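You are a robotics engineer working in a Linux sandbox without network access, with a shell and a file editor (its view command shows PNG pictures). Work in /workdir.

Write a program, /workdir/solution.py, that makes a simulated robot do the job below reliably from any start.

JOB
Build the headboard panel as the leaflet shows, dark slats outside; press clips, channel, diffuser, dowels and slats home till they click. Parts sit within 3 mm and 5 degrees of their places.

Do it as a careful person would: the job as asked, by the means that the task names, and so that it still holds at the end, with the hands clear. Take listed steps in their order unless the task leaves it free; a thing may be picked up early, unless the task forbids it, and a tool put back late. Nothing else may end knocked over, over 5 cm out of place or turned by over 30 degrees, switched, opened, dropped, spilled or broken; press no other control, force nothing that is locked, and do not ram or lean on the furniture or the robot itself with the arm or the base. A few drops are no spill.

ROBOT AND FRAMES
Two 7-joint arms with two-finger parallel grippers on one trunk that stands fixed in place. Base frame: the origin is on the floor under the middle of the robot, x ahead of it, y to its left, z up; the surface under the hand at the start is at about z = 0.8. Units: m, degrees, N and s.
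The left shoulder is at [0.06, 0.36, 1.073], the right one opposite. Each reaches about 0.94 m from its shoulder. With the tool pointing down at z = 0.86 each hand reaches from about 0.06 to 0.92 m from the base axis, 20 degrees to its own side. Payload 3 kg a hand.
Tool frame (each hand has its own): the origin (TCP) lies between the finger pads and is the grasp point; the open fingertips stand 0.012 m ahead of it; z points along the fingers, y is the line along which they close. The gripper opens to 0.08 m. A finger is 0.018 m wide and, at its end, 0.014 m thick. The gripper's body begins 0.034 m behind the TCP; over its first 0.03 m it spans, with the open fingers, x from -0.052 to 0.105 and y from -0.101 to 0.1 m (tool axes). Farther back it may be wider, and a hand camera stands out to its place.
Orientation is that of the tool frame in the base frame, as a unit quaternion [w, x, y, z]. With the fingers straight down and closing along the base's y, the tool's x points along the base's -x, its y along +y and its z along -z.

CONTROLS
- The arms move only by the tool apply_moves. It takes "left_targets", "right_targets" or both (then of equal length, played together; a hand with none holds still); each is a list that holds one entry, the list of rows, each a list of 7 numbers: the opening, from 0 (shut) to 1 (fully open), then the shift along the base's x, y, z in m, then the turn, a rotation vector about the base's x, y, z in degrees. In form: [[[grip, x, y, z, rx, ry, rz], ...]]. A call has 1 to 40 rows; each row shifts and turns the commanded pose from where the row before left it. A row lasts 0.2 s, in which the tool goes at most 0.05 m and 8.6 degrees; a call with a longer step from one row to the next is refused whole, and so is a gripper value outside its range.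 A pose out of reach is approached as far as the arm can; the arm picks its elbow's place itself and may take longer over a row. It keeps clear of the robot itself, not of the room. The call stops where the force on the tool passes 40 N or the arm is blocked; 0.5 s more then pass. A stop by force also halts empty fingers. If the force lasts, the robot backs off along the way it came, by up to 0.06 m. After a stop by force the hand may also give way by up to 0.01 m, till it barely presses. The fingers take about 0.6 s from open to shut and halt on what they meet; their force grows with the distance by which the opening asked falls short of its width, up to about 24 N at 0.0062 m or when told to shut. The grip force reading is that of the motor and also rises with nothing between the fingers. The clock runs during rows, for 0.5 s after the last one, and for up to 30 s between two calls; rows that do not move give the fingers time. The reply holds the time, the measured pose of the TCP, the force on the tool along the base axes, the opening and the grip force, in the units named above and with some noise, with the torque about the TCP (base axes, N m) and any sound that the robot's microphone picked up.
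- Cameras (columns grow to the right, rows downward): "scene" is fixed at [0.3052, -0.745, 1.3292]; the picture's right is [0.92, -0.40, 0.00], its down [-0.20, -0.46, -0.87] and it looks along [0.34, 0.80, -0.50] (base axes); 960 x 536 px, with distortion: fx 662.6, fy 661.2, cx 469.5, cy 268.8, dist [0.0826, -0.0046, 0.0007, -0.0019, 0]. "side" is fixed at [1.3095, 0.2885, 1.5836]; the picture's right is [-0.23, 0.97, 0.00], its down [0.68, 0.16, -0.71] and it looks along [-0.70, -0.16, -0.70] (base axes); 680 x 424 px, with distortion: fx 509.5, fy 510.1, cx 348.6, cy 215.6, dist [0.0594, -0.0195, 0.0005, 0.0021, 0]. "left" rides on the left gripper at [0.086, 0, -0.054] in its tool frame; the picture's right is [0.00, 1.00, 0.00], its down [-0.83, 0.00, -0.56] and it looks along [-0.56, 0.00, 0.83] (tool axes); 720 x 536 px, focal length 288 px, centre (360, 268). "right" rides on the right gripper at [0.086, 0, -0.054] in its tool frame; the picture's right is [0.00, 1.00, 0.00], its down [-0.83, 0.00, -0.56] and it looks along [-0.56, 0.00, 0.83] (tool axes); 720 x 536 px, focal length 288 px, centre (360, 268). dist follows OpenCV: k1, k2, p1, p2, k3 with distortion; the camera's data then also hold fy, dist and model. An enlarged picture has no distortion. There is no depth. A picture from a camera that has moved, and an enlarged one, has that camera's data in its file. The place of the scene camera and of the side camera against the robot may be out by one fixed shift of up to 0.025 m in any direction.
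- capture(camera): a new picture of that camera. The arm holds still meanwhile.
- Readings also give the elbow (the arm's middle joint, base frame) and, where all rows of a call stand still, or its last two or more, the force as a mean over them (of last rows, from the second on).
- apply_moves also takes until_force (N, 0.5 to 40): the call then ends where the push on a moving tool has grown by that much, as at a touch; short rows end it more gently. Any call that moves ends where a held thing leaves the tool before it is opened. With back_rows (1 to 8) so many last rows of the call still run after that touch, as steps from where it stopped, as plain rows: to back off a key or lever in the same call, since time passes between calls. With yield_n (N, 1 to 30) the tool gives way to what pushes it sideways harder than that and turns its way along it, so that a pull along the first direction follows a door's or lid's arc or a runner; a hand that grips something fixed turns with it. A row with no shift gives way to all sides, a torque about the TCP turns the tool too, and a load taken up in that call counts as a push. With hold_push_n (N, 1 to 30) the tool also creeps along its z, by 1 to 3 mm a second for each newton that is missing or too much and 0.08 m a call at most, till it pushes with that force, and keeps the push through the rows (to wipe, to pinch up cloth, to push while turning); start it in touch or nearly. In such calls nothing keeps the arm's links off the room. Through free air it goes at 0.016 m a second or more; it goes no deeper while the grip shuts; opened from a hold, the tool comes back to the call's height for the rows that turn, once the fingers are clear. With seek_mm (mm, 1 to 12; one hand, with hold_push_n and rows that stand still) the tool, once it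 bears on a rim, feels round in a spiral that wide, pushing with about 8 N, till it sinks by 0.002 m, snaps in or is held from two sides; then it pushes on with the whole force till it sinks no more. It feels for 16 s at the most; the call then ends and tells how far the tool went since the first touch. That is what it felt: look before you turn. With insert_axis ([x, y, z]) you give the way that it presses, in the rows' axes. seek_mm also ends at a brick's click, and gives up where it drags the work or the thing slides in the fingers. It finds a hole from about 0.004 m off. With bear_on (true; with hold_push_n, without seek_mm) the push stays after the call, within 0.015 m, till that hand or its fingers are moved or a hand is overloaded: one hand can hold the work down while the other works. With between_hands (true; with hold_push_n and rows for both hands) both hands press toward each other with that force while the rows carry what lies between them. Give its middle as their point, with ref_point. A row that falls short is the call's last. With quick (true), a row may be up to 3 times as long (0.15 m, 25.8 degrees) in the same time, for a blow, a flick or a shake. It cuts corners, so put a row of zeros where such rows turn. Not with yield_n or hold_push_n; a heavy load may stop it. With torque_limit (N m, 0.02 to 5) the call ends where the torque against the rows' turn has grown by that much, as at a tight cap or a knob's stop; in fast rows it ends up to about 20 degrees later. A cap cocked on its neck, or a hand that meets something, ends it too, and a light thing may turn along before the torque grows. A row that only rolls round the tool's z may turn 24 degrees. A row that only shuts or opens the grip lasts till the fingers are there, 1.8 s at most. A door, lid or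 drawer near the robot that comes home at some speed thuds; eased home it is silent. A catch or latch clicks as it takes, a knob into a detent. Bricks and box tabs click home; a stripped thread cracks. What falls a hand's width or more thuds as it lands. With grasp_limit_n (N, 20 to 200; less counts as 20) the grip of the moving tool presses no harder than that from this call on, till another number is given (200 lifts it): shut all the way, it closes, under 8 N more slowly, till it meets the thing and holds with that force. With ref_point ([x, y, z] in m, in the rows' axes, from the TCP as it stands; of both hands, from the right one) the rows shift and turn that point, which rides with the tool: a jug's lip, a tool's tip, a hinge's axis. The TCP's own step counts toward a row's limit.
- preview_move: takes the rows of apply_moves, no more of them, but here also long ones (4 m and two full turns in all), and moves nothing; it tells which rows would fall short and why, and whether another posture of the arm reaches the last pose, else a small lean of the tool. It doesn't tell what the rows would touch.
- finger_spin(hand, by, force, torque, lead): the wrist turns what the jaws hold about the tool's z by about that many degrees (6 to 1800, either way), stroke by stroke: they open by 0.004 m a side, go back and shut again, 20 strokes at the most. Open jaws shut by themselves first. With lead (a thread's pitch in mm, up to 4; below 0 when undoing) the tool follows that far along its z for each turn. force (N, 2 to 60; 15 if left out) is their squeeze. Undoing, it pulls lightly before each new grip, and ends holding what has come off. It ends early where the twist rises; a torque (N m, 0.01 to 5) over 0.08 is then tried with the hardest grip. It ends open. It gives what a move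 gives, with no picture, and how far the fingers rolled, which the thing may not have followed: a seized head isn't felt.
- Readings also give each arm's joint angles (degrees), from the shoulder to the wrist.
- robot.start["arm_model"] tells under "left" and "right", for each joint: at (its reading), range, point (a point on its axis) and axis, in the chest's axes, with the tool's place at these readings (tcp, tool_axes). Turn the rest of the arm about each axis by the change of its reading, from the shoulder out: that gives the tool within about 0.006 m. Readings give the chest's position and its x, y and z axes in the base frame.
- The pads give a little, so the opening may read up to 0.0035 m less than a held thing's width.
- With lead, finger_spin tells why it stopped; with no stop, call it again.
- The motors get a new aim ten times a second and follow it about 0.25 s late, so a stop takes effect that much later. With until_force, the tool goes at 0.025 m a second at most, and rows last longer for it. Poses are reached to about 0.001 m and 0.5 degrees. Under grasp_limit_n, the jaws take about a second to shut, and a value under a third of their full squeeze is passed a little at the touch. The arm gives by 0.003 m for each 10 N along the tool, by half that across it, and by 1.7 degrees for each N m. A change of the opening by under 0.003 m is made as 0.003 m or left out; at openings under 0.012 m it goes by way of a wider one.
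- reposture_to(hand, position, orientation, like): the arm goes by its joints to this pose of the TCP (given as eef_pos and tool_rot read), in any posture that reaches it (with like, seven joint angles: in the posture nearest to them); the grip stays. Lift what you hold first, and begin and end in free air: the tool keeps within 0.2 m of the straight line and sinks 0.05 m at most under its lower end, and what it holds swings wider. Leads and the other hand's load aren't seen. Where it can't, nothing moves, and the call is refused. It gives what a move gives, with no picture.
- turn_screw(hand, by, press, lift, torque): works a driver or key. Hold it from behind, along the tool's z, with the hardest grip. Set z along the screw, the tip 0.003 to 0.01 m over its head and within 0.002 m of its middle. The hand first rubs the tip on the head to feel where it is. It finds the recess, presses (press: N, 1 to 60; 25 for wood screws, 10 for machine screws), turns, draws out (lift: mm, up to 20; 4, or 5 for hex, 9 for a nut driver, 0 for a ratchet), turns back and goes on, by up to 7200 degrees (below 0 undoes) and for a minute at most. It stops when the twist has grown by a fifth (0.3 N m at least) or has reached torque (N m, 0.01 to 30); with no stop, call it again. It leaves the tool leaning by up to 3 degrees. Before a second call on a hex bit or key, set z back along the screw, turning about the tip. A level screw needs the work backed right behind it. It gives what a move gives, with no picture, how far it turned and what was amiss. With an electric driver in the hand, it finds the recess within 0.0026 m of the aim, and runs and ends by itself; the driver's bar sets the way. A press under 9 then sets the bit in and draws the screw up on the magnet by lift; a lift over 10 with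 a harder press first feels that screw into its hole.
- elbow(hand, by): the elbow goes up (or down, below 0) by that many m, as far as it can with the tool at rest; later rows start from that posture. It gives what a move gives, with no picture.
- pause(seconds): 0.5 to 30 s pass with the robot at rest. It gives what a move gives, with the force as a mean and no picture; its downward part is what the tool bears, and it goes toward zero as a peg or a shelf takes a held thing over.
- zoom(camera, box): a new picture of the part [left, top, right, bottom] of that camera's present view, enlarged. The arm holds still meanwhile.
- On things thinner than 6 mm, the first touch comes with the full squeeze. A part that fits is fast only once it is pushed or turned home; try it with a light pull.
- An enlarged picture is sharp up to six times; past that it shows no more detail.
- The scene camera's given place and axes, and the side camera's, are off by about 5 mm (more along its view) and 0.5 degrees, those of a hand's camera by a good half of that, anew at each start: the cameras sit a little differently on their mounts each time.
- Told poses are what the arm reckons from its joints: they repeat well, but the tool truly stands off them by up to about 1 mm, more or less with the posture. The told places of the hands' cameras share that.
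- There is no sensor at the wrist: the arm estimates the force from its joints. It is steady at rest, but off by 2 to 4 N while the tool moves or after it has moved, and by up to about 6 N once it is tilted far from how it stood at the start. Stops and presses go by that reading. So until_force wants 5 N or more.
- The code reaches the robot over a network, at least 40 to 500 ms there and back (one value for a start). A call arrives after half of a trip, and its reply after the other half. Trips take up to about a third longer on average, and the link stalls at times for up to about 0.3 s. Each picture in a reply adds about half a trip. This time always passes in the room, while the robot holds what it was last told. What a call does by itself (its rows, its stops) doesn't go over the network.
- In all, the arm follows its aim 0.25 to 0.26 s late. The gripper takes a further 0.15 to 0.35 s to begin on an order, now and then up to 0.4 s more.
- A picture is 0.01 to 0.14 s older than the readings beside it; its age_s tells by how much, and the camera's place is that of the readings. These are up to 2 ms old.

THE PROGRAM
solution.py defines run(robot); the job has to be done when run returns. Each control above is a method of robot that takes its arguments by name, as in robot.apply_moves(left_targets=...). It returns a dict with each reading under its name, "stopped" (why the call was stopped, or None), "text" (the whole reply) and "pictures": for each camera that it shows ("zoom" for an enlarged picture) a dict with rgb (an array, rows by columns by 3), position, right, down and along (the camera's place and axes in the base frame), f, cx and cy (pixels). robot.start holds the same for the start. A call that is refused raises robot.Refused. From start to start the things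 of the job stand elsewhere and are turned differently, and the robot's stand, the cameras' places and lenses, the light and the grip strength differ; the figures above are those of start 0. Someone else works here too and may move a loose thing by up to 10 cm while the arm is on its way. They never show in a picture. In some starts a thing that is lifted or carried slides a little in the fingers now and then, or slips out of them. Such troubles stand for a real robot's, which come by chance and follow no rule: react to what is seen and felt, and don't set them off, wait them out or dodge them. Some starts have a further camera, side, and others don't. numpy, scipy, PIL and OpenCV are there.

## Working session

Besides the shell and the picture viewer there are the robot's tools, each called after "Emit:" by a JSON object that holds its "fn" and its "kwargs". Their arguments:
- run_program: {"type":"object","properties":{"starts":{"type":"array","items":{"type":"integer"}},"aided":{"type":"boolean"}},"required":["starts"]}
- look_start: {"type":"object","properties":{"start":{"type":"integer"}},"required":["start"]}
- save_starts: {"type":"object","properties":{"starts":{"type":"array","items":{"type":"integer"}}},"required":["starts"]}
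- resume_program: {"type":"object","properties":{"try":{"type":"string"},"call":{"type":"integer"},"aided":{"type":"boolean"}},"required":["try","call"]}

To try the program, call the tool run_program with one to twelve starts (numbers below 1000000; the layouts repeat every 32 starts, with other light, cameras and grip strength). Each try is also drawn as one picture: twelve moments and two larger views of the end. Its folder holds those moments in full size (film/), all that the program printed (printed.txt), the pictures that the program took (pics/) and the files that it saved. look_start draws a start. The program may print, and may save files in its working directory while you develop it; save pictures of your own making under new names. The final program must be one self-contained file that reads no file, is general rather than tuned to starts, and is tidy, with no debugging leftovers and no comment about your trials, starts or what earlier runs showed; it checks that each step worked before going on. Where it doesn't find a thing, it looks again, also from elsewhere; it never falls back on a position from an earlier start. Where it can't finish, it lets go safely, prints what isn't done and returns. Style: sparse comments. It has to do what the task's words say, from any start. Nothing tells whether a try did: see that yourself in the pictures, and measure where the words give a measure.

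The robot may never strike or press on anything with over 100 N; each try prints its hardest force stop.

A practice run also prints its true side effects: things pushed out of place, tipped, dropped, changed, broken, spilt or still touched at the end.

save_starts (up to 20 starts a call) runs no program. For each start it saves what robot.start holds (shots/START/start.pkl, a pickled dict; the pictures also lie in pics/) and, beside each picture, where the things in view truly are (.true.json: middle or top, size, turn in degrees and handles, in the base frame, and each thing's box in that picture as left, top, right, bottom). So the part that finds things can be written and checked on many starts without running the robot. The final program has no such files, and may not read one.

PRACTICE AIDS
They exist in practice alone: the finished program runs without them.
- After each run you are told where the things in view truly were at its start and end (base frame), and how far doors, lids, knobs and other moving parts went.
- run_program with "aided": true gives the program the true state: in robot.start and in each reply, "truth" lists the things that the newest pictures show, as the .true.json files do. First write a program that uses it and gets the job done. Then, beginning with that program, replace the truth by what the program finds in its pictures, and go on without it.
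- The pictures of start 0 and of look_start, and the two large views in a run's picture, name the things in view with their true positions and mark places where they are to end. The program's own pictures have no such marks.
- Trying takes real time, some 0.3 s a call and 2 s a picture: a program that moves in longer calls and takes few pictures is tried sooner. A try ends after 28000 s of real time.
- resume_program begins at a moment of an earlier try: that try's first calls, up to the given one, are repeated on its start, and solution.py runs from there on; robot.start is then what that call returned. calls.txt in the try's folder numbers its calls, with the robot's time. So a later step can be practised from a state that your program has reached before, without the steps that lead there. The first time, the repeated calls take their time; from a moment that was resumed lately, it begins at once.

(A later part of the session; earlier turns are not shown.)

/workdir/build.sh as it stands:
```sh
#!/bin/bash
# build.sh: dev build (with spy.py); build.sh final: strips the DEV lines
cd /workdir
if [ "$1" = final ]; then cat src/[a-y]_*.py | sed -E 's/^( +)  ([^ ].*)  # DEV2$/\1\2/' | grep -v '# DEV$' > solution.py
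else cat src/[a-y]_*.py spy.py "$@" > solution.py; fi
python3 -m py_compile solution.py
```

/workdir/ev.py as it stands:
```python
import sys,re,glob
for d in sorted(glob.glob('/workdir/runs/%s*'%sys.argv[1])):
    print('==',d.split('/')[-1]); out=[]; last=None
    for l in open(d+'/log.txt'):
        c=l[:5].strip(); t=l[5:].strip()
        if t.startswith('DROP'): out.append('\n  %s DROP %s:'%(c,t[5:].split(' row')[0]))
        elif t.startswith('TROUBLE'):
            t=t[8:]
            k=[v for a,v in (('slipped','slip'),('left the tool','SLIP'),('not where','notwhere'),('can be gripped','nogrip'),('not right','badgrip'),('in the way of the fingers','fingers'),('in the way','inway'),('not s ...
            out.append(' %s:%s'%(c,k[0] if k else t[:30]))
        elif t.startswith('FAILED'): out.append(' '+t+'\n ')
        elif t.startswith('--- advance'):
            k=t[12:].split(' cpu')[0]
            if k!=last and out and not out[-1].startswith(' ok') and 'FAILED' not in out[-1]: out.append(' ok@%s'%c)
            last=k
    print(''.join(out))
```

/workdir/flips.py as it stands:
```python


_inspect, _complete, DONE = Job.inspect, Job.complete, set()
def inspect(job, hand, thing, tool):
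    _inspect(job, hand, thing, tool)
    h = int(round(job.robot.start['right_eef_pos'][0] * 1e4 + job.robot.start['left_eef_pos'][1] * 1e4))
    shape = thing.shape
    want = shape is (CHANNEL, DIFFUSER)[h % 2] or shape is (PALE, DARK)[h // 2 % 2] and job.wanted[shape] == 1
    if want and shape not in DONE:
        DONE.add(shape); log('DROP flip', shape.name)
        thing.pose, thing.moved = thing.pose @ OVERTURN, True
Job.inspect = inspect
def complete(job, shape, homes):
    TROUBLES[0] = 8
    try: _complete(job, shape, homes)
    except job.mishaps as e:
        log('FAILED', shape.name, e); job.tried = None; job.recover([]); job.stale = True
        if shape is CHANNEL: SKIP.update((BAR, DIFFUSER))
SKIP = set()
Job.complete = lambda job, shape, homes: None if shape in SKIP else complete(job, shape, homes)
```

Emit:
{"fn": "run_program", "kwargs": {"starts": [228,239,232,225,227,237]}}

```text
start 228: the program ran to its end; ended at 2527 s after 1342 calls; force stops 3, the hardest at 50 N; side effects: none; picture: runs/032_start228/film.png
truly, at the start (base frame, m): oak edge rail middle [0.69, -0.445, 0.82], turned 0.0 degrees; oak edge rail middle [0.69, -0.5, 0.82], turned 0.0 degrees; yellow diode bar middle [0.734, -0.321, 0.813], turned 90.0 degrees; steel channel clip middle [0.534, -0.314, 0.815], turned -133.0 degrees; steel channel clip middle [0.577, -0.391, 0.817], turned 128.0 degrees; aluminium light channel middle [0.725, -0.285, 0.816], turned -90.0 degrees; opal diffuser middle [0.725, -0.389, 0.815], turned -90.0 degrees; slat dowel middle [0.544, 0.306, 0.814], turned 4.0 degrees; slat dowel middle [0.693, 0.364, 0.805], turned 54.0 degrees; slat dowel middle [0.665, 0.376, 0.805], turned 165.0 degrees; slat dowel middle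 [0.52, 0.292, 0.805], turned -40.0 degrees; slat dowel middle [0.525, -0.116, 0.805], turned -145.0 degrees; slat dowel middle [0.61, 0.133, 0.814], turned -9.0 degrees; slat dowel middle [0.53, 0.096, 0.81], turned 150.0 degrees; slat dowel middle [0.528, 0.232, 0.805], turned 7.0 degrees; pale oak slat middle [0.725, 0.285, 0.818], turned -90.0 degrees
truly, at the end (base frame, m): oak edge rail middle [0.583, -0.1, 0.838], turned 90.0 degrees; oak edge rail middle [0.799, -0.1, 0.838], turned 90.0 degrees; yellow diode bar middle [0.691, -0.1, 0.837], turned 90.0 degrees; steel channel clip middle [0.636, -0.1, 0.835], turned -90.0 degrees; steel channel clip middle [0.746, -0.1, 0.835], turned 90.0 degrees; aluminium light channel middle [0.691, -0.1, 0.839], turned 90.0 degrees; opal diffuser middle [0.691, -0.1, 0.85], turned -90.0 degrees; slat dowel middle [0.751, -0.048, 0.83], turned -15.0 degrees; slat dowel middle [0.751, -0.204, 0.83], turned -166.0 degrees; slat dowel middle [0.631, -0.152, 0.831], turned 10.0 degrees; slat dowel middle [0.631, -0.204, 0.83], turned 75.0 degrees; slat dowel middle [0.751, 0.004, 0.83], turned 17.0 degrees; slat dowel middle [0.631, -0.048, 0.83], turned -18.0 degrees; slat dowel middle [0.751, -0.152, 0.83], turned -19.0 degrees; slat dowel middle [0.631, 0.004, 0.83], turned 23.0 degrees; pale oak slat middle [0.691, -0.152, 0.836], turned 90.0 degrees
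Setback: the channel was not taken over.
Setback: the grip on the dowel is not right.
Setback: the dark slat does not click.
The panel is assembled.

start 239: the program ran to its end; ended at 2177 s after 1125 calls; force stops 1, the hardest at 40 N; side effects: none; picture: runs/032_start239/film.png
truly, at the start (base frame, m): oak edge rail middle [0.64, -0.295, 0.82], turned 0.0 degrees; oak edge rail middle [0.64, -0.35, 0.82], turned 0.0 degrees; yellow diode bar middle [0.675, -0.187, 0.813], turned -90.0 degrees; steel channel clip middle [0.503, -0.133, 0.817], turned -91.0 degrees; steel channel clip middle [0.51, -0.235, 0.817], turned 27.0 degrees; aluminium light channel middle [0.675, -0.135, 0.816], turned -90.0 degrees; opal diffuser middle [0.675, -0.239, 0.815], turned -90.0 degrees; slat dowel middle [0.512, 0.518, 0.805], turned 122.0 degrees; slat dowel middle [0.577, 0.513, 0.805], turned 153.0 degrees; slat dowel middle [0.493, 0.416, 0.814], turned 156.0 degrees; slat dowel middle [0.579, 0.461, 0.814], turned -20.0 degrees; slat dowel middle [0.536, 0.191, 0.814], turned -91.0 degrees; slat dowel middle [0.472, 0.415, 0.805], turned -148.0 degrees; slat dowel middle [0.477, 0.191, 0.805], turned 172.0 degrees; slat dowel middle [0.499, 0.022, 0.814], turned -115.0 degrees; pale oak slat middle [0.744, 0.51, 0.809], turned 89.0 degrees
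truly, at the end (base frame, m): oak edge rail middle [0.533, 0.05, 0.838], turned 90.0 degrees; oak edge rail middle [0.749, 0.049, 0.838], turned 90.0 degrees; yellow diode bar middle [0.641, 0.05, 0.837], turned -90.0 degrees; steel channel clip middle [0.696, 0.05, 0.835], turned -90.0 degrees; steel channel clip middle [0.586, 0.05, 0.835], turned 90.0 degrees; aluminium light channel middle [0.641, 0.05, 0.839], turned -90.0 degrees; opal diffuser middle [0.641, 0.05, 0.85], turned -90.0 degrees; slat dowel middle [0.581, -0.054, 0.83], turned 0.0 degrees; slat dowel middle [0.581, -0.002, 0.83], turned -1.0 degrees; slat dowel middle [0.701, -0.054, 0.83], turned -14.0 degrees; slat dowel middle [0.581, 0.102, 0.83], turned 15.0 degrees; slat dowel middle [0.701, 0.102, 0.83], turned 15.0 degrees; slat dowel middle [0.581, 0.154, 0.83], turned 6.0 degrees; slat dowel middle [0.701, -0.002, 0.83], turned -19.0 degrees; slat dowel middle [0.701, 0.154, 0.831], turned 18.0 degrees; pale oak slat middle [0.641, 0.102, 0.836], turned 90.0 degrees
Setback: no dowel is found that can be gripped.
Setback: something is in the way of the fingers at the pale slat.
The panel is assembled.

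start 232: the program ran to its end; ended at 3669 s after 1979 calls; force stops 23, the hardest at 49 N; side effects: none; picture: runs/032_start232/film.png
truly, at the start (base frame, m): oak edge rail middle [0.64, -0.395, 0.82], turned 0.0 degrees; oak edge rail middle [0.691, -0.45, 0.82], turned 179.0 degrees; yellow diode bar middle [0.709, -0.297, 0.813], turned 85.0 degrees; steel channel clip middle [0.51, -0.445, 0.817], turned 63.0 degrees; steel channel clip middle [0.542, -0.324, 0.817], turned -136.0 degrees; aluminium light channel middle [0.675, -0.235, 0.816], turned -90.0 degrees; opal diffuser middle [0.675, -0.339, 0.815], turned -90.0 degrees; slat dowel middle [0.713, 0.403, 0.805], turned -118.0 degrees; slat dowel middle [0.512, 0.429, 0.805], turned -146.0 degrees; slat dowel middle [0.595, 0.41, 0.805], turned 132.0 degrees; slat dowel middle [0.647, 0.415, 0.805], turned 0.0 degrees; slat dowel middle [0.474, 0.207, 0.805], turned -61.0 degrees; slat dowel middle [0.47, 0.182, 0.805], turned 115.0 degrees; slat dowel middle [0.466, 0.221, 0.805], turned 115.0 degrees; slat dowel middle [0.482, 0.015, 0.805], turned -169.0 degrees; pale oak slat middle [0.675, 0.335, 0.818], turned -90.0 degrees
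truly, at the end (base frame, m): oak edge rail middle [0.749, -0.051, 0.838], turned 90.0 degrees; oak edge rail middle [0.533, -0.051, 0.838], turned -90.0 degrees; yellow diode bar middle [0.641, -0.052, 0.837], turned 90.0 degrees; steel channel clip middle [0.697, -0.051, 0.835], turned 90.0 degrees; steel channel clip middle [0.587, -0.051, 0.835], turned -90.0 degrees; aluminium light channel middle [0.642, -0.051, 0.839], turned -90.0 degrees; opal diffuser middle [0.642, -0.051, 0.85], turned -90.0 degrees; slat dowel middle [0.702, -0.155, 0.83], turned 165.0 degrees; slat dowel middle [0.582, -0.155, 0.83], turned -2.0 degrees; slat dowel middle [0.582, 0.053, 0.83], turned 62.0 degrees; slat dowel middle [0.582, -0.103, 0.831], turned -76.0 degrees; slat dowel middle [0.658, 0.007, 0.832], turned -2.0 degrees; slat dowel middle [0.581, 0.001, 0.83], turned -45.0 degrees; slat dowel middle [0.646, 0.0, 0.832], turned 173.0 degrees; slat dowel middle [0.702, -0.103, 0.83], turned -15.0 degrees; pale oak slat middle [0.642, -0.103, 0.836], turned -90.0 degrees
Setback: the diffuser does not click.
Setback: no diffuser is found that can be gripped.
Setback: the diffuser does not click.
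Setback: something is in the way of the fingers at the dowel.
Setback: something is in the way of the fingers at the dowel.
Setback: something is in the way of the fingers at the dowel.
Setback: something is in the way of the fingers at the dowel.
Setback: something is in the way of the fingers at the dowel.
Setback: the pale slat does not sit in its place.
Setback: the pale slat does not sit in its place.
Setback: the pale slat does not sit in its place.
Setback: the pale slat does not sit in its place.
Setback: the pale slat does not sit in its place.
The panel is assembled.

start 225: the program ran to its end; ended at 3680 s after 1750 calls; force stops 21, the hardest at 52 N; side effects: none; picture: runs/032_start225/film.png
truly, at the start (base frame, m): oak edge rail middle [0.69, -0.395, 0.82], turned 0.0 degrees; oak edge rail middle [0.67, -0.458, 0.82], turned -172.0 degrees; yellow diode bar middle [0.753, -0.286, 0.813], turned 89.0 degrees; steel channel clip middle [0.543, -0.225, 0.817], turned 19.0 degrees; steel channel clip middle [0.594, -0.293, 0.817], turned 58.0 degrees; aluminium light channel middle [0.795, -0.231, 0.816], turned 80.0 degrees; opal diffuser middle [0.725, -0.339, 0.815], turned -90.0 degrees; slat dowel middle [0.607, 0.33, 0.814], turned 10.0 degrees; slat dowel middle [0.652, 0.312, 0.814], turned -46.0 degrees; slat dowel middle [0.622, 0.421, 0.805], turned 105.0 degrees; slat dowel middle [0.548, 0.359, 0.814], turned 38.0 degrees; slat dowel middle [0.522, 0.27, 0.805], turned -145.0 degrees; slat dowel middle [0.542, 0.098, 0.814], turned -74.0 degrees; slat dowel middle [0.609, 0.239, 0.814], turned -13.0 degrees; slat dowel middle [0.597, 0.154, 0.814], turned 10.0 degrees; pale oak slat middle [0.786, 0.31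, 0.818], turned -83.0 degrees
truly, at the end (base frame, m): oak edge rail middle [0.584, -0.049, 0.838], turned 90.0 degrees; oak edge rail middle [0.801, -0.048, 0.838], turned -90.0 degrees; yellow diode bar middle [0.691, -0.049, 0.837], turned 90.0 degrees; steel channel clip middle [0.637, -0.049, 0.835], turned 90.0 degrees; steel channel clip middle [0.747, -0.049, 0.835], turned 90.0 degrees; aluminium light channel middle [0.692, -0.049, 0.839], turned 90.0 degrees; opal diffuser middle [0.693, -0.049, 0.851], turned 90.0 degrees; slat dowel middle [0.632, 0.055, 0.83], turned 15.0 degrees; slat dowel middle [0.752, -0.101, 0.831], turned 15.0 degrees; slat dowel middle [0.752, -0.153, 0.83], turned -1.0 degrees; slat dowel middle [0.632, -0.153, 0.83], turned -15.0 degrees; slat dowel middle [0.632, -0.101, 0.83], turned 1.0 degrees; slat dowel middle [0.752, 0.055, 0.83], turned 14.0 degrees; slat dowel middle [0.632, 0.003, 0.83], turned -15.0 degrees; slat dowel middle [0.752, 0.003, 0.83], turned -17.0 degrees; pale oak slat middle [0.692, -0.101, 0.836], turned -90.0 degrees
Setback: the clip is not where it was.
Setback: the channel is not where it was.
Setback: the diffuser does not sit in its place.
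Setback: the diffuser is not where it was.
Setback: the diffuser does not click.
Setback: the diffuser does not sit in its place.
Setback: the diffuser does not sit in its place.
Setback: the dark slat does not click.
Setback: the dark slat does not click.
The panel is assembled.

start 227: the program ran to its end; ended at 2496 s after 1220 calls; force stops 3, the hardest at 48 N; side effects: none; picture: runs/032_start227/film.png
truly, at the start (base frame, m): oak edge rail middle [0.69, -0.245, 0.82], turned 0.0 degrees; oak edge rail middle [0.69, -0.3, 0.82], turned 0.0 degrees; yellow diode bar middle [0.725, -0.137, 0.813], turned -90.0 degrees; steel channel clip middle [0.532, -0.027, 0.814], turned 62.0 degrees; steel channel clip middle [0.582, -0.134, 0.817], turned -87.0 degrees; aluminium light channel middle [0.725, -0.085, 0.816], turned -90.0 degrees; opal diffuser middle [0.725, -0.189, 0.815], turned -90.0 degrees; slat dowel middle [0.822, 0.402, 0.814], turned 57.0 degrees; slat dowel middle [0.701, 0.422, 0.814], turned -21.0 degrees; slat dowel middle [0.673, 0.418, 0.814], turned -78.0 degrees; slat dowel middle [0.779, 0.575, 0.805], turned -106.0 degrees; slat dowel middle [0.609, 0.309, 0.814], turned 55.0 degrees; slat dowel middle [0.525, 0.291, 0.805], turned 143.0 degrees; slat dowel middle [0.644, 0.389, 0.814], turned 88.0 degrees; slat dowel middle [0.523, 0.47, 0.805], turned 130.0 degrees; pale oak slat middle [0.643, 0.565, 0.816], turned -9.0 degrees
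truly, at the end (base frame, m): oak edge rail middle [0.583, 0.1, 0.838], turned 90.0 degrees; oak edge rail middle [0.799, 0.1, 0.838], turned 90.0 degrees; yellow diode bar middle [0.691, 0.101, 0.837], turned -90.0 degrees; steel channel clip middle [0.746, 0.1, 0.835], turned 90.0 degrees; steel channel clip middle [0.636, 0.1, 0.835], turned -90.0 degrees; aluminium light channel middle [0.691, 0.1, 0.839], turned -90.0 degrees; opal diffuser middle [0.691, 0.1, 0.85], turned -90.0 degrees; slat dowel middle [0.751, 0.048, 0.83], turned -15.0 degrees; slat dowel middle [0.631, 0.152, 0.83], turned -15.0 degrees; slat dowel middle [0.751, -0.004, 0.83], turned -15.0 degrees; slat dowel middle [0.631, -0.004, 0.83], turned -2.0 degrees; slat dowel middle [0.751, 0.152, 0.83], turned -14.0 degrees; slat dowel middle [0.752, 0.204, 0.83], turned -105.0 degrees; slat dowel middle [0.631, 0.204, 0.83], turned 15.0 degrees; slat dowel middle [0.631, 0.048, 0.83], turned -165.0 degrees; pale oak slat middle [0.691, 0.152, 0.836], turned -90.0 degrees
Setback: the dark slat does not click.
The panel is assembled.

start 237: the program ran to its end; ended at 2955 s after 1578 calls; force stops 15, the hardest at 49 N; side effects: none; picture: runs/032_start237/film.png
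truly, at the start (base frame, m): oak edge rail middle [0.64, -0.295, 0.82], turned 0.0 degrees; oak edge rail middle [0.605, -0.383, 0.82], turned 157.0 degrees; yellow diode bar middle [0.675, -0.187, 0.813], turned -90.0 degrees; steel channel clip middle [0.518, -0.11, 0.817], turned -48.0 degrees; steel channel clip middle [0.502, -0.238, 0.817], turned 19.0 degrees; aluminium light channel middle [0.675, -0.135, 0.816], turned -90.0 degrees; opal diffuser middle [0.675, -0.239, 0.815], turned -90.0 degrees; slat dowel middle [0.576, 0.518, 0.805], turned -17.0 degrees; slat dowel middle [0.47, 0.458, 0.805], turned 148.0 degrees; slat dowel middle [0.611, 0.478, 0.814], turned -20.0 degrees; slat dowel middle [0.47, 0.345, 0.805], turned -170.0 degrees; slat dowel middle [0.55, 0.211, 0.814], turned -15.0 degrees; slat dowel middle [0.497, 0.319, 0.814], turned -16.0 degrees; slat dowel middle [0.465, 0.254, 0.805], turned 131.0 degrees; slat dowel middle [0.499, 0.215, 0.814], turned -32.0 degrees; pale oak slat middle [0.822, 0.545, 0.814], turned 17.0 degrees
truly, at the end (base frame, m): oak edge rail middle [0.534, 0.051, 0.838], turned 90.0 degrees; oak edge rail middle [0.75, 0.05, 0.838], turned -90.0 degrees; yellow diode bar middle [0.639, 0.052, 0.837], turned -90.0 degrees; steel channel clip middle [0.587, 0.051, 0.835], turned -90.0 degrees; steel channel clip middle [0.697, 0.051, 0.835], turned 90.0 degrees; aluminium light channel middle [0.642, 0.051, 0.839], turned -90.0 degrees; opal diffuser middle [0.644, 0.05, 0.851], turned 90.0 degrees; slat dowel middle [0.582, -0.053, 0.83], turned 0.0 degrees; slat dowel middle [0.582, 0.103, 0.83], turned -164.0 degrees; slat dowel middle [0.582, -0.001, 0.831], turned 16.0 degrees; slat dowel middle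 [0.582, 0.155, 0.83], turned 163.0 degrees; slat dowel middle [0.702, 0.103, 0.83], turned -15.0 degrees; slat dowel middle [0.702, -0.053, 0.83], turned 18.0 degrees; slat dowel middle [0.702, 0.155, 0.83], turned -75.0 degrees; slat dowel middle [0.702, -0.001, 0.83], turned 15.0 degrees; pale oak slat middle [0.642, -0.001, 0.836], turned 90.0 degrees
Setback: the diffuser does not sit in its place.
Setback: no diffuser is found that can be gripped.
Setback: the diffuser does not sit in its place.
Setback: the diffuser does not sit in its place.
Setback: the diffuser does not click.
Setback: the pale slat does not click.
The panel is assembled.
```

```bash
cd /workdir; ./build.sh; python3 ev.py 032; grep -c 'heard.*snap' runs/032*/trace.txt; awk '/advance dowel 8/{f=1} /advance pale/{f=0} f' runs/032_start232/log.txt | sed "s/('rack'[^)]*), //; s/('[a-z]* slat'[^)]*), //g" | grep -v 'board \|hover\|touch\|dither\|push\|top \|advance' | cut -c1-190
```

```text
== 032_start225
 170:notwhere ok@231 237:notwhere ok@297
  328 DROP flip diffuser: 426:notsit 463:notwhere 551:the diffuser does not click 649:notsit 748:notsit 851:the diffuser does not click FAILED diffuser DEV LIMIT
 
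  1457 DROP flip dark slat: 1552:the dark slat does not click 1640:the dark slat does not click
== 032_start227

  233 DROP flip channel: ok@340
  1030 DROP flip dark slat: 1118:the dark slat does not click
== 032_start228

  209 DROP flip channel: 280:the channel was not taken over ok@415 632:badgrip ok@724
  1153 DROP flip dark slat: 1239:the dark slat does not click
== 032_start232

  254 DROP flip diffuser: 347:the diffuser does not click 381:nogrip 483:the diffuser does not click ok@592 664:fingers ok@744 1004:fingers 1060:fingers 1117:fingers 1186:fingers 1243:fingers FAILED dowel DEV LIMIT
 
  1304 DROP flip pale slat: 1394:notsit 1477:notsit 1580:notsit 1680:notsit 1788:notsit 1889:notsit FAILED pale slat DEV LIMIT
 
== 032_start237

  269 DROP flip diffuser: 357:notsit 390:nogrip 490:notsit 589:notsit 689:the diffuser does not click 739:notwhere FAILED diffuser DEV LIMIT
 
  1334 DROP flip pale slat: 1425:the pale slat does not click ok@1525
== 032_start239

  193 DROP flip channel: ok@327 798:nogrip ok@959
  993 DROP flip pale slat: 1000:fingers ok@1061
runs/032_start225/trace.txt:15
runs/032_start227/trace.txt:16
runs/032_start228/trace.txt:16
runs/032_start232/trace.txt:13
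runs/032_start237/trace.txt:15
runs/032_start239/trace.txt:16
 598 inspect left dowel [ 73.  453.3 -22.3] yaw 152.0 rv [-0.  0.] moved 0.7 worth 0.89 last 0.87
 598 plan left dowel direct score 11.9 margin 4.0 opening 20.0 [ 62.4 458.9 -13.4] yaw -28.0 rv [ 0. -0.]
 601 picked left dowel width 8.4 of 10.0 off [-0.   0.5 -0.4]
 607 held left dowel [-12.2  -0.    8.5] -> [-11.6  -0.    8.1] turn [0.  0.9 0.1] worth 0.81
 611 offer [ 0.4  0.8 -1.1] q 0.95
 628 held right dowel [-0.2  0.  15.2] -> [ 0.5 -0.  14.5] turn [ 0.1 -0.5  0. ] worth 0.79
 639    seek [-0.4 -0.1  6.3] F [ 1.3 -1.3  0.7] w 8.8 snaps 4 stopped in row 7 (right hand): it sank and bears again, or i
 647 placed dowel gaps [-0.7  0.3  5.2 -1.   0.1  5.2] worth 0.73 felt False
 655 placed dowel gaps [-0.3 -0.5  0.  -0.1 -0.   0. ] worth 0.76 felt True
 661 inspect left dowel [-45.6 460.3 -22.3] yaw 42.0 rv [-0. -0.] moved 0.8 worth 0.90 last 0.88
 661 plan left dowel direct score 11.8 margin 3.5 opening 20.0 [-54.6 452.3 -13.4] yaw 42.0 rv [-0. -0.]
 664 TROUBLE something is in the way of the fingers at the dowel 
 697 survey [('dowel', 7, 465, -22, 0.85), ('dowel', -129, 478, -22, 0.81), ('dowel', -45, 460, -22, 0.81), ('dowel', -166, 256, -22, 0.77), ('dowel', -158, 64, -22, 0.77), ('dowel', -173, 2
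 701 inspect left dowel [-128.4  478.8  -22.3] yaw 124.2 rv [-0.  0.] moved 1.1 worth 0.87 last 0.83
 701 plan left dowel direct score 11.7 margin 4.0 opening 20.0 [-135.2  488.7  -13.4] yaw -55.8 rv [ 0. -0.]
 705 picked left dowel width 8.4 of 10.0 off [-0.6  0.4 -0.1]
 711 held left dowel [-12.6   0.    8.8] -> [-11.6   0.    8.2] turn [-0.   0.  -0.1] worth 0.74
 715 offer [ 0.3  0.2 -0.8] q 0.94
 726 held right dowel [-0.3  0.  15.2] -> [ 0.3  0.  14.8] turn [-0.1 -0.5 -0. ] worth 0.96
 744 placed dowel gaps [ 0.5 -0.1  0.5 -0.4 -0.   0.6] worth 0.77 felt True
 750 inspect left dowel [  7.2 465.4 -22.3] yaw 90.5 rv [-0. -0.] moved 0.7 worth 0.89 last 0.86
 750 plan left dowel direct score 11.6 margin 4.0 opening 20.0 [  7.1 477.4 -13.4] yaw -89.5 rv [-0.  0.]
 755 picked left dowel width 8.4 of 10.0 off [-0.2 -0.2 -0.4]
 761 held left dowel [-11.9   0.    8.4] -> [-11.   0.   8.] turn [ 0.   0.2 -0.1] worth 0.74
 765 offer [ 0.3  0.6 -1. ] q 0.95
 777 held right dowel [ 0.2  0.  15.1] -> [ 0.8 -0.  14.6] turn [ 0.  -0.5 -0. ] worth 0.96
 794 placed dowel gaps [ 0.  -0.   0.4 -0.1  0.1  0.4] worth 0.81 felt True
 800 inspect left dowel [-170.3  231.9  -22.3] yaw 24.1 rv [-0. -0.] moved 0.8 worth 0.88 last 0.84
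 800 plan left dowel direct score 11.5 margin 4.0 opening 20.0 [-183.1  226.2  -13.4] yaw 24.1 rv [-0. -0.]
 803 picked left dowel width 8.4 of 10.0 off [ 0.2  0.6 -0.1]
 809 held left dowel [-13.6  -0.    8.7] -> [-13.1  -0.    8.5] turn [-0.   0.4  0.3] worth 0.78
 813 offer [ 0.5  0.6 -1. ] q 0.95
 828 held right dowel [-0.3 -0.  15.7] -> [-0.1 -0.  15. ] turn [ 0.1 -0.5 -0. ] worth 0.97
 839 placed dowel gaps [-0.7 -0.3  5.2 -1.  -0.1  5.2] worth 0.77 felt False
 847 placed dowel gaps [ 0.2 -0.1 -0.  -0.2  0.2 -0. ] worth 0.80 felt True
 853 inspect left dowel [-45.6 460.1 -22.3] yaw 41.9 rv [-0.  0.] moved 0.5 worth 0.89 last 0.86
 853 plan left dowel direct score 11.3 margin 4.0 opening 20.0 [-36.7 468.1 -13.4] yaw -138.1 rv [ 0. -0.]
 857 picked left dowel width 8.4 of 10.0 off [-0.1 -0.5 -0.9]
 863 held left dowel [-11.6  -0.    7.9] -> [-10.8  -0.    7.3] turn [-0.   0.2  0.1] worth 0.79
 867 offer [ 0.5  0.5 -0.6] q 0.94
 879 held right dowel [ 0.1  0.  15.3] -> [ 0.8 -0.  14.6] turn [ 0.1 -0.4 -0. ] worth 0.95
 891 placed dowel gaps [ 0.2 -0.1  4.  -0.2  0.2  4. ] worth 0.77 felt False
 899 placed dowel gaps [-0.2  0.1 -0.4 -0.1  0.1 -0.4] worth 0.78 felt True
 905 inspect left dowel [-158.2   64.8  -22.3] yaw 100.5 rv [-0. -0.] moved 0.5 worth 0.84 last 0.63
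 905 plan left dowel move score 4.1 margin 4.0 opening 41.0 [-163.7   64.7  -13.4] yaw -179.5 rv [-0. -0.]
 913 picked left dowel width 29.2 of 0.0 off [ 0.5 -0.2  0.1]
 915 set down left dowel [-13.6  59.8   4.7] yaw 90.0 rv [180.  -0.] tilt 0
 926 inspect left dowel [-12.5  59.7   4.7] yaw 99.6 rv [-0.  0.] moved 1.1 worth 0.88 last 0.85
 926 plan left dowel direct score 16.6 margin 4.0 opening 20.0 [-14.5  71.6  13.6] yaw -80.4 rv [ 0. -0.]
 929 picked left dowel width 8.4 of 10.0 off [-0.1  0.  -1.2]
 935 held left dowel [-12.    0.    7.7] -> [-11.1  -0.    7.3] turn [ 0.  -0.1  0.1] worth 0.83
 939 offer [ 0.4  0.4 -0.5] q 0.95
 953 held right dowel [-0.7 -0.  15.4] -> [-0.3 -0.  14.9] turn [ 0.  -0.3  0. ] worth 0.85
 970 placed dowel gaps [ 0.2  0.2  1.8 -0.1  0.1  1.8] worth 0.74 felt False
 978 placed dowel gaps [-0.   0.1 -0.6  0.   0.1 -0.6] worth 0.74 felt True
 984 inspect left dowel [-166.   257.2  -22.3] yaw 29.0 rv [ 0. -0.] moved 0.3 worth 0.90 last 0.88
 984 plan left dowel move score 6.9 margin 4.0 opening 46.0 [-179.4  256.7  -13.4] yaw 29.0 rv [-0. -0.]
 988 picked left dowel width 18.0 of 0.0 off [-0.3  0.1  0.3]
 990 set down left dowel [  1.4 104.8   4.7] yaw -180.0 rv [-180.   -0.] tilt -0
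1001 inspect left dowel [  1.9 108.7   4.7] yaw 179.6 rv [0. 0.] moved 4.0 worth 0.91 last 0.91
1001 plan left dowel direct score 17.0 margin 4.0 opening 20.0 [-10.1 108.8  13.6] yaw -0.4 rv [ 0. -0.]
1004 TROUBLE something is in the way of the fingers at the dowel 
1037 survey [('dowel', 1, 99, 5, 0.81), ('dowel', 2, 109, 5, 0.81)]
1041 inspect left dowel [  2.  108.6   4.7] yaw -0.3 rv [-0. -0.] moved 0.4 worth 0.94 last 0.91
1041 plan left dowel move score 6.3 margin 4.0 opening 40.0 [  2.  108.6  13.6] yaw -90.3 rv [ 0. -0.]
1044 picked left dowel width 29.2 of 0.0 off [ 0.3  0.3 -1.3]
1046 set down left dowel [61.4 74.8  4.7] yaw 90.0 rv [180.  -0.] tilt 0
1057 inspect left dowel [61.3 74.8  4.7] yaw 90.1 rv [-0.  0.] moved 0.1 worth 0.89 last 0.89
1057 plan left dowel direct score 16.6 margin 4.0 opening 20.0 [61.3 86.8 13.6] yaw -89.9 rv [ 0. -0.]
1060 TROUBLE something is in the way of the fingers at the dowel 
1093 survey [('dowel', 70, 74, 8, 0.84), ('dowel', 61, 74, 8, 0.81)]
1097 inspect left dowel [61.  75.   4.7] yaw 90.1 rv [-0.  0.] moved 3.3 worth 0.90 last 0.86
1097 plan left dowel move score 6.7 margin 4.0 opening 40.0 [61.  75.  13.6] yaw 0.1 rv [-0. -0.]
1101 picked left dowel width 29.2 of 0.0 off [-0.  -0.7 -0. ]
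1103 set down left dowel [31.4 59.8  4.7] yaw 90.0 rv [180.  -0.] tilt 0
1114 inspect left dowel [31.3 59.4  4.7] yaw 90.2 rv [-0.  0.] moved 0.5 worth 0.90 last 0.89
1114 plan left dowel direct score 16.6 margin 4.0 opening 20.0 [31.3 71.4 13.6] yaw -89.8 rv [ 0. -0.]
1117 TROUBLE something is in the way of the fingers at the dowel 
1162 survey [('dowel', 31, 58, 5, 0.85), ('dowel', 41, 58, 5, 0.84)]
1166 inspect left dowel [41.5 59.4  4.7] yaw 90.3 rv [-0.  0.] moved 1.2 worth 0.90 last 0.86
1166 plan left dowel move score 6.7 margin 3.6 opening 40.0 [41.5 59.4 13.6] yaw 0.3 rv [-0. -0.]
1170 picked left dowel width 29.2 of 0.0 off [ 0.5  0.2 -0.3]
1172 set down left dowel [-13.6  59.8   4.7] yaw 90.0 rv [180.  -0.] tilt 0
1183 inspect left dowel [-13.7  59.5   4.7] yaw 90.2 rv [-0.  0.] moved 0.3 worth 0.90 last 0.85
1183 plan left dowel direct score 16.6 margin 4.0 opening 20.0 [-13.7  71.5  13.6] yaw -89.8 rv [ 0. -0.]
1186 TROUBLE something is in the way of the fingers at the dowel 
1220 survey [('dowel', -14, 59, 5, 0.86), ('dowel', -24, 60, 5, 0.84)]
1224 inspect left dowel [-13.5  59.2   4.7] yaw 90.2 rv [-0.  0.] moved 0.3 worth 0.91 last 0.87
1224 plan left dowel move score 6.7 margin 3.5 opening 38.5 [-13.5  60.   13.6] yaw 0.2 rv [-0. -0.]
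1227 picked left dowel width 29.2 of 0.0 off [ 0.   0.3 -1.6]
1229 set down left dowel [16.4 59.8  4.7] yaw 90.0 rv [180.  -0.] tilt 0
1240 inspect right dowel [16.1 59.2  5.2] yaw 89.1 rv [ 0. -0.] moved 0.8 worth 0.91 last 0.91
1240 plan right dowel direct score 16.5 margin 4.0 opening 20.0 [15.9 47.2 14.1] yaw 89.1 rv [-0. -0.]
1243 TROUBLE something is in the way of the fingers at the dowel 
1243 FAILED dowel DEV LIMIT
1276 survey [('dowel', 3, 60, 5, 0.88), ('dowel', 17, 60, 5, 0.84)]
```

```bash
cd /workdir; f() { awk -v a=$2 -v b=$3 '$1>=a && $1<=b' runs/032_start$1/log.txt | sed "s/('rack'[^)]*), //; s/('\(dowel\|pale slat\)'[^)]*),\? \?//g" | grep -v 'board \|hover\|advance\|push 14\|push 20\|   top' | cut -c1-150; }; f 225 328 760; echo; f 225 1457 1760
```

```text
 328 inspect right diffuser [  36.8 -287.6  -11.8] yaw 0.2 rv [-0. -0.] moved 0.3 worth 0.93 last 0.93
 328 DROP flip diffuser
 332 inspect right diffuser [  37.1 -287.7  -11.8] yaw 0.3 rv [180.   0.] moved 0.3 worth 0.91 last 0.82
 332 plan right diffuser move score 7.0 margin 4.0 opening 28.0 [ -22.9 -288.    -4.4] yaw 0.3 rv [-0.  0.]
 339 picked right diffuser width 17.2 of 18.0 off [-0.   0.3  0.4]
 343 held right diffuser [-60.   -0.    7.8] -> [-60.4  -0.5   5. ] turn [ 0.3 -1.4  0.4] worth 0.58
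 347 roll right -45 width 12.6 of 13.0 off [0.1 1.2 0.8] F [-3.3  1.2 -0.1]
 353 held left diffuser [-59.6   0.    6.4] -> [-59.9  -0.1   6.3] turn [ 0.2 -0.   0.1] worth 0.82
 357 roll left -45 width 17.2 of 18.0 off [0.5 1.  0.8] F [-4.  -1.2 -0.5]
 361 set down right diffuser [ -28.5 -178.8  -11.8] yaw 0.2 rv [0. 0.] tilt 0
 372 inspect right diffuser [ -30.2 -179.   -11.8] yaw -0.1 rv [ 0. -0.] moved 1.7 worth 0.90 last 0.92
 372 plan right diffuser direct score 17.0 margin 5.0 opening 28.0 [ -45.2 -179.    -0.9] yaw -0.1 rv [ 0. -0.]
 377 picked right diffuser width 17.0 of 18.0 off [ 0.1 -0.8  0. ]
 381 held right diffuser [-14.9   0.   10.8] -> [-14.9   0.   12.1] turn [ 0.  -1.  -0.1] worth 0.78
 390    touch [0.3 0.1 1.2] F [-1.2 -0.4  1.2] w 17.0 snaps 3 stopped in row 6 (right hand): the force on the tool changed
 393    push 26 [ 0.6 -0.5  1.1] F [-7.2 -4.  28.2] w 17.0 snaps 3 
 399 placed diffuser gaps [ 1.1  0.6 -1.5  1.1 -0.8  2.9] worth 0.83 felt False
 410 placed diffuser gaps [1.4 0.2 2.  1.4 0.3 0.5] worth 0.81 felt False
 418 placed diffuser gaps [ 1.7 -0.8  6.1  1.7 -0.2  5.4] worth 0.79 felt False
 426 placed diffuser gaps [ 1.3 -1.3  3.8  1.3 -1.   0.4] worth 0.77 felt False
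 426 TROUBLE the diffuser does not sit in its place 
 459 survey [('dark slat', 23, 165, -9, 0.87), ('dark slat', 75, 452, -13, 0.86), ('diffuser', -2, 2, 26, 0.88), ]
 463 inspect left diffuser [-0.7  2.5 22.9] yaw 0.4 rv [15.2 -1.6] moved 2.8 worth 0.90 last 0.52
 463 TROUBLE the diffuser is not where it was 
 496 survey [('dark slat', 23, 164, -9, 0.88), ('dark slat', 75, 452, -13, 0.85), ('diffuser', 2, 2, 25, 0.73), ]
 500 inspect right diffuser [ 2.2  3.4 22.3] yaw 0.3 rv [16.9 -0.6] moved 3.3 worth 0.91 last 0.69
 500 plan right diffuser direct score 11.2 margin 3.1 opening 28.0 [-12.9   0.1  32.6] yaw 0.3 rv [16.9 -0.6]
 504 picked right diffuser width 17.2 of 18.0 off [0.6 0.4 1.3]
 508 held right diffuser [-14.4  -0.   12.1] -> [-14.4   0.1  11.8] turn [-0.1 -0.5  0.1] worth 0.85
 517    touch [0.5 0.4 1.6] F [-2.1 -0.8  5.2] w 17.2 snaps 3 
 520    push 26 [0.6 0.9 0.5] F [-5.3 -2.4 26.7] w 17.0 snaps 3 
 526 placed diffuser gaps [ 1.3 -0.9 -0.2  1.3 -1.3  0.1] worth 0.79 felt False
 534 placed diffuser gaps [ 1.6 -0.9 -0.2  1.6 -1.3 -0. ] worth 0.79 felt False
 543 placed diffuser gaps [ 1.9 -1.1 -0.1  1.9 -1.2 -0.2] worth 0.81 felt False
 551 placed diffuser gaps [ 0.4 -0.9 -0.4  0.4 -1.5  1.2] worth 0.77 felt False
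 551 TROUBLE the diffuser does not click 
 596 survey [('dark slat', 23, 165, -9, 0.9), ('dark slat', 75, 452, -13, 0.83), ('diffuser', 0, 0, 26, 0.7), ]
 600 inspect right diffuser [ 3.6  0.4 22.8] yaw 0.2 rv [-13.6  -0.3] moved 4.5 worth 0.87 last 0.68
 600 plan right diffuser direct score 12.0 margin 4.0 opening 28.0 [-11.5   3.   33.3] yaw 0.2 rv [-13.6  -0.3]
 603 picked right diffuser width 17.2 of 18.0 off [ 0.1 -0.  -0.1]
 607 held right diffuser [-14.9  -0.   10.9] -> [-12.4  -0.   11.8] turn [ 0.1 -1.2 -0.1] worth 0.82
 614    touch [-0.3  0.5  1.6] F [-0.7  0.   0.5] w 17.2 snaps 3 stopped in row 6 (right hand): the force on the tool changed
 617    push 26 [-0.2  0.1  0.5] F [-5.3 -3.8 25.6] w 17.0 snaps 3 
 623 placed diffuser gaps [ 0.7  0.   1.8  0.7 -0.1  1.8] worth 0.72 felt False
 634 placed diffuser gaps [ 0.9 -1.2  2.5  0.9  0.3  0.2] worth 0.72 felt False
 642 placed diffuser gaps [ 0.8 -0.5  0.2  0.8  1.1  2.4] worth 0.78 felt False
 649 placed diffuser gaps [ 0.4 -1.3  3.7  0.4 -1.2  0.8] worth 0.77 felt False
 649 TROUBLE the diffuser does not sit in its place 
 694 survey [('dark slat', 22, 165, -9, 0.9), ('dark slat', 75, 452, -13, 0.83), ('diffuser', 2, -1, 26, 0.63), ]
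 698 inspect right diffuser [ 1.2  2.3 25.4] yaw 0.3 rv [-0. -0.] moved 3.6 worth 0.84 last 0.66
 698 plan right diffuser direct score 12.0 margin 5.0 opening 28.0 [-13.8   2.2  36.3] yaw 0.3 rv [-0. -0.]
 703 picked right diffuser width 17.8 of 18.0 off [ 0.5 -0.1 -0.7]
 707 held right diffuser [-14.5   0.   10.2] -> [-14.8   0.5  13.8] turn [ 0.  -1.3  0. ] worth 0.81
 712    touch [-0.4  0.8 -0.5] F [-1.5 -0.2  4. ] w 17.8 snaps 3 
 715    push 26 [-0.5  0.9 -0.8] F [-5.4 -3.1 25.1] w 17.8 snaps 3 
 721 placed diffuser gaps [ 0.3 -1.3  3.7  0.2 -1.1  1. ] worth 0.78 felt False
 731 placed diffuser gaps [ 0.1 -1.2  3.6  0.1 -1.2  0.6] worth 0.77 felt False
 740 placed diffuser gaps [ 0.4 -1.3  3.6  0.4 -0.9  0.9] worth 0.78 felt False
 748 placed diffuser gaps [ 0.3 -1.2  4.1  0.2 -1.   0.9] worth 0.77 felt False
 748 TROUBLE the diffuser does not sit in its place 

1457 inspect left dark slat [ 75.7 453.1 -12.9] yaw 8.7 rv [-10.1   1.7] moved 0.9 worth 0.92 last 0.93
1457 DROP flip dark slat
1457 plan left dark slat move score 7.0 margin 4.3 opening 40.0 [ 16.5 445.   -6.3] yaw 8.7 rv [-10.1   1.7]
1464 picked left dark slat width 29.6 of 30.0 off [ 0.1 -0.7 -0.1]
1468 held left dark slat [-60.1   0.    4.4] -> [-60.8  -0.1   4.7] turn [ 0.1 -0.2  0.1] worth 0.86
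1472 roll left 45 width 17.8 of 18.0 off [-1.3  0.1  0.8] F [-0.6  2.4  0.8]
1478 held right dark slat [-59.2   0.   12.4] -> [-59.6  -0.2  12.1] turn [-0.3 -0.1  0.2] worth 0.90
1482 roll right 45 width 29.6 of 30.0 off [1.  0.8 0.5] F [-2.2  0.4  1.3]
1486 set down left dark slat [ 32.  181.1  -8.6] yaw -0.0 rv [0. 0.] tilt 0
1497 inspect left dark slat [ 34.4 182.3  -8.6] yaw -0.7 rv [0. 0.] moved 2.7 worth 0.89 last 0.92
1497 plan left dark slat direct score 15.5 margin 5.0 opening 40.0 [ 64.4 182.    1.8] yaw -0.7 rv [0. 0.]
1502 picked left dark slat width 29.4 of 30.0 off [-0.4 -0.3  0.1]
1507 held left dark slat [29.6  0.  10.6] -> [29.3  0.  11.1] turn [-0.2  0.1 -0. ] worth 0.84
1516    touch [ 0.4 -0.1 -0.2] F [-3.6 -0.3  0.8] w 29.4 snaps 14 
1519    push 26 [ 0.6 -0.7 -1.9] F [-7.2  3.5 25.2] w 29.4 snaps 14 
1527 placed dark slat gaps [ 0.7 -0.6 -0.6  0.7 -0.8 -1. ] worth 0.86 felt False
1537 placed dark slat gaps [ 0.6 -0.5 -0.6  0.6 -0.7 -0.9] worth 0.86 felt False
1545 placed dark slat gaps [ 0.6 -0.4 -0.5  0.6 -0.4 -1.1] worth 0.88 felt False
1552 placed dark slat gaps [ 0.3 -0.4 -0.6  0.3 -0.4 -0.9] worth 0.87 felt False
1552 TROUBLE the dark slat does not click 
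1585 survey [('dark slat', 2, -102, 9, 0.83), ('diffuser', 4, 1, 25, 0.73)]
1589 inspect right dark slat [   2.2 -102.3    9.2] yaw 0.3 rv [-0. -0.] moved 0.2 worth 0.84 last 0.91
1589 plan right dark slat direct score 12.0 margin 3.5 opening 38.5 [   2.2 -103.    19.6] yaw 0.3 rv [-0. -0.]
1593 picked right dark slat width 29.4 of 30.0 off [-0.5  0.2  0.2]
1597 held right dark slat [-0.6  0.  10.6] -> [-1.5 -0.  11.1] turn [ 0.   0.1 -0. ] worth 0.78
1606    touch [ 0.2 -0.4 -0.1] F [-1.5  0.5  2.4] w 29.4 snaps 14 
1609    push 26 [ 0.3  0.  -1. ] F [-3.6 -2.  24.9] w 29.4 snaps 14 
1615 placed dark slat gaps [-0.3 -0.2 -0.5 -0.3 -0.2 -1.1] worth 0.86 felt False
1625 placed dark slat gaps [-0.5 -0.5 -0.5 -0.5  0.4 -0.9] worth 0.83 felt False
1633 placed dark slat gaps [-0.4 -0.4 -0.3 -0.4  0.6 -0.8] worth 0.84 felt False
1640 placed dark slat gaps [-0.3 -0.3 -0.7 -0.3  0.7 -1. ] worth 0.86 felt False
1640 TROUBLE the dark slat does not click 
1685 survey [('dark slat', 1, -102, 9, 0.89), ('diffuser', 0, 0, 26, 0.68)]
1689 inspect right dark slat [   1.6 -101.8    8.9] yaw 0.6 rv [180.   0.] moved 0.9 worth 0.87 last 0.93
1689 plan right dark slat move score 7.0 margin 3.5 opening 38.5 [ -58.4 -103.2   13.8] yaw 0.6 rv [-0.  0.]
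1692 picked right dark slat width 29.6 of 30.0 off [-0.1  0.1  1.7]
1696 held right dark slat [-60.1   0.    6.8] -> [-61.3   0.2   7.2] turn [ 0.  -0.1 -0.2] worth 0.87
1701 roll right -45 width 17.8 of 18.0 off [-0.8  0.6  0.5] F [-1.7 -0.5  0.3]
1707 held left dark slat [-58.7   0.   12.4] -> [-59.3  -0.1  13.7] turn [ 0.  -0.1  0.1] worth 0.89
1711 roll left -45 width 29.6 of 30.0 off [-1.2  0.1  0.6] F [-1.6  1.2 -0.6]
1715 set down right dark slat [ -11.3 -178.1   -9.1] yaw 0.4 rv [0. 0.] tilt 0
1726 inspect right dark slat [ -12.2 -177.2   -9.1] yaw 0.0 rv [-0.  0.] moved 1.2 worth 0.90 last 0.91
1726 plan right dark slat direct score 17.0 margin 5.0 opening 40.0 [ -12.2 -177.2    1.3] yaw 0.0 rv [-0.  0.]
1729 picked right dark slat width 29.4 of 30.0 off [-0.  -0.4  0.2]
1733 held right dark slat [-0.   0.  10.6] -> [-0.3 -0.  10.8] turn [-0.3 -0.1 -0.2] worth 0.83
1742    touch [0.1 0.3 0.7] F [-2.8  0.6  4.2] w 29.4 snaps 14 
1749 placed dark slat gaps [ 0.   0.3 -0.2  0.   0.3 -0.8] worth 0.87 felt True
```

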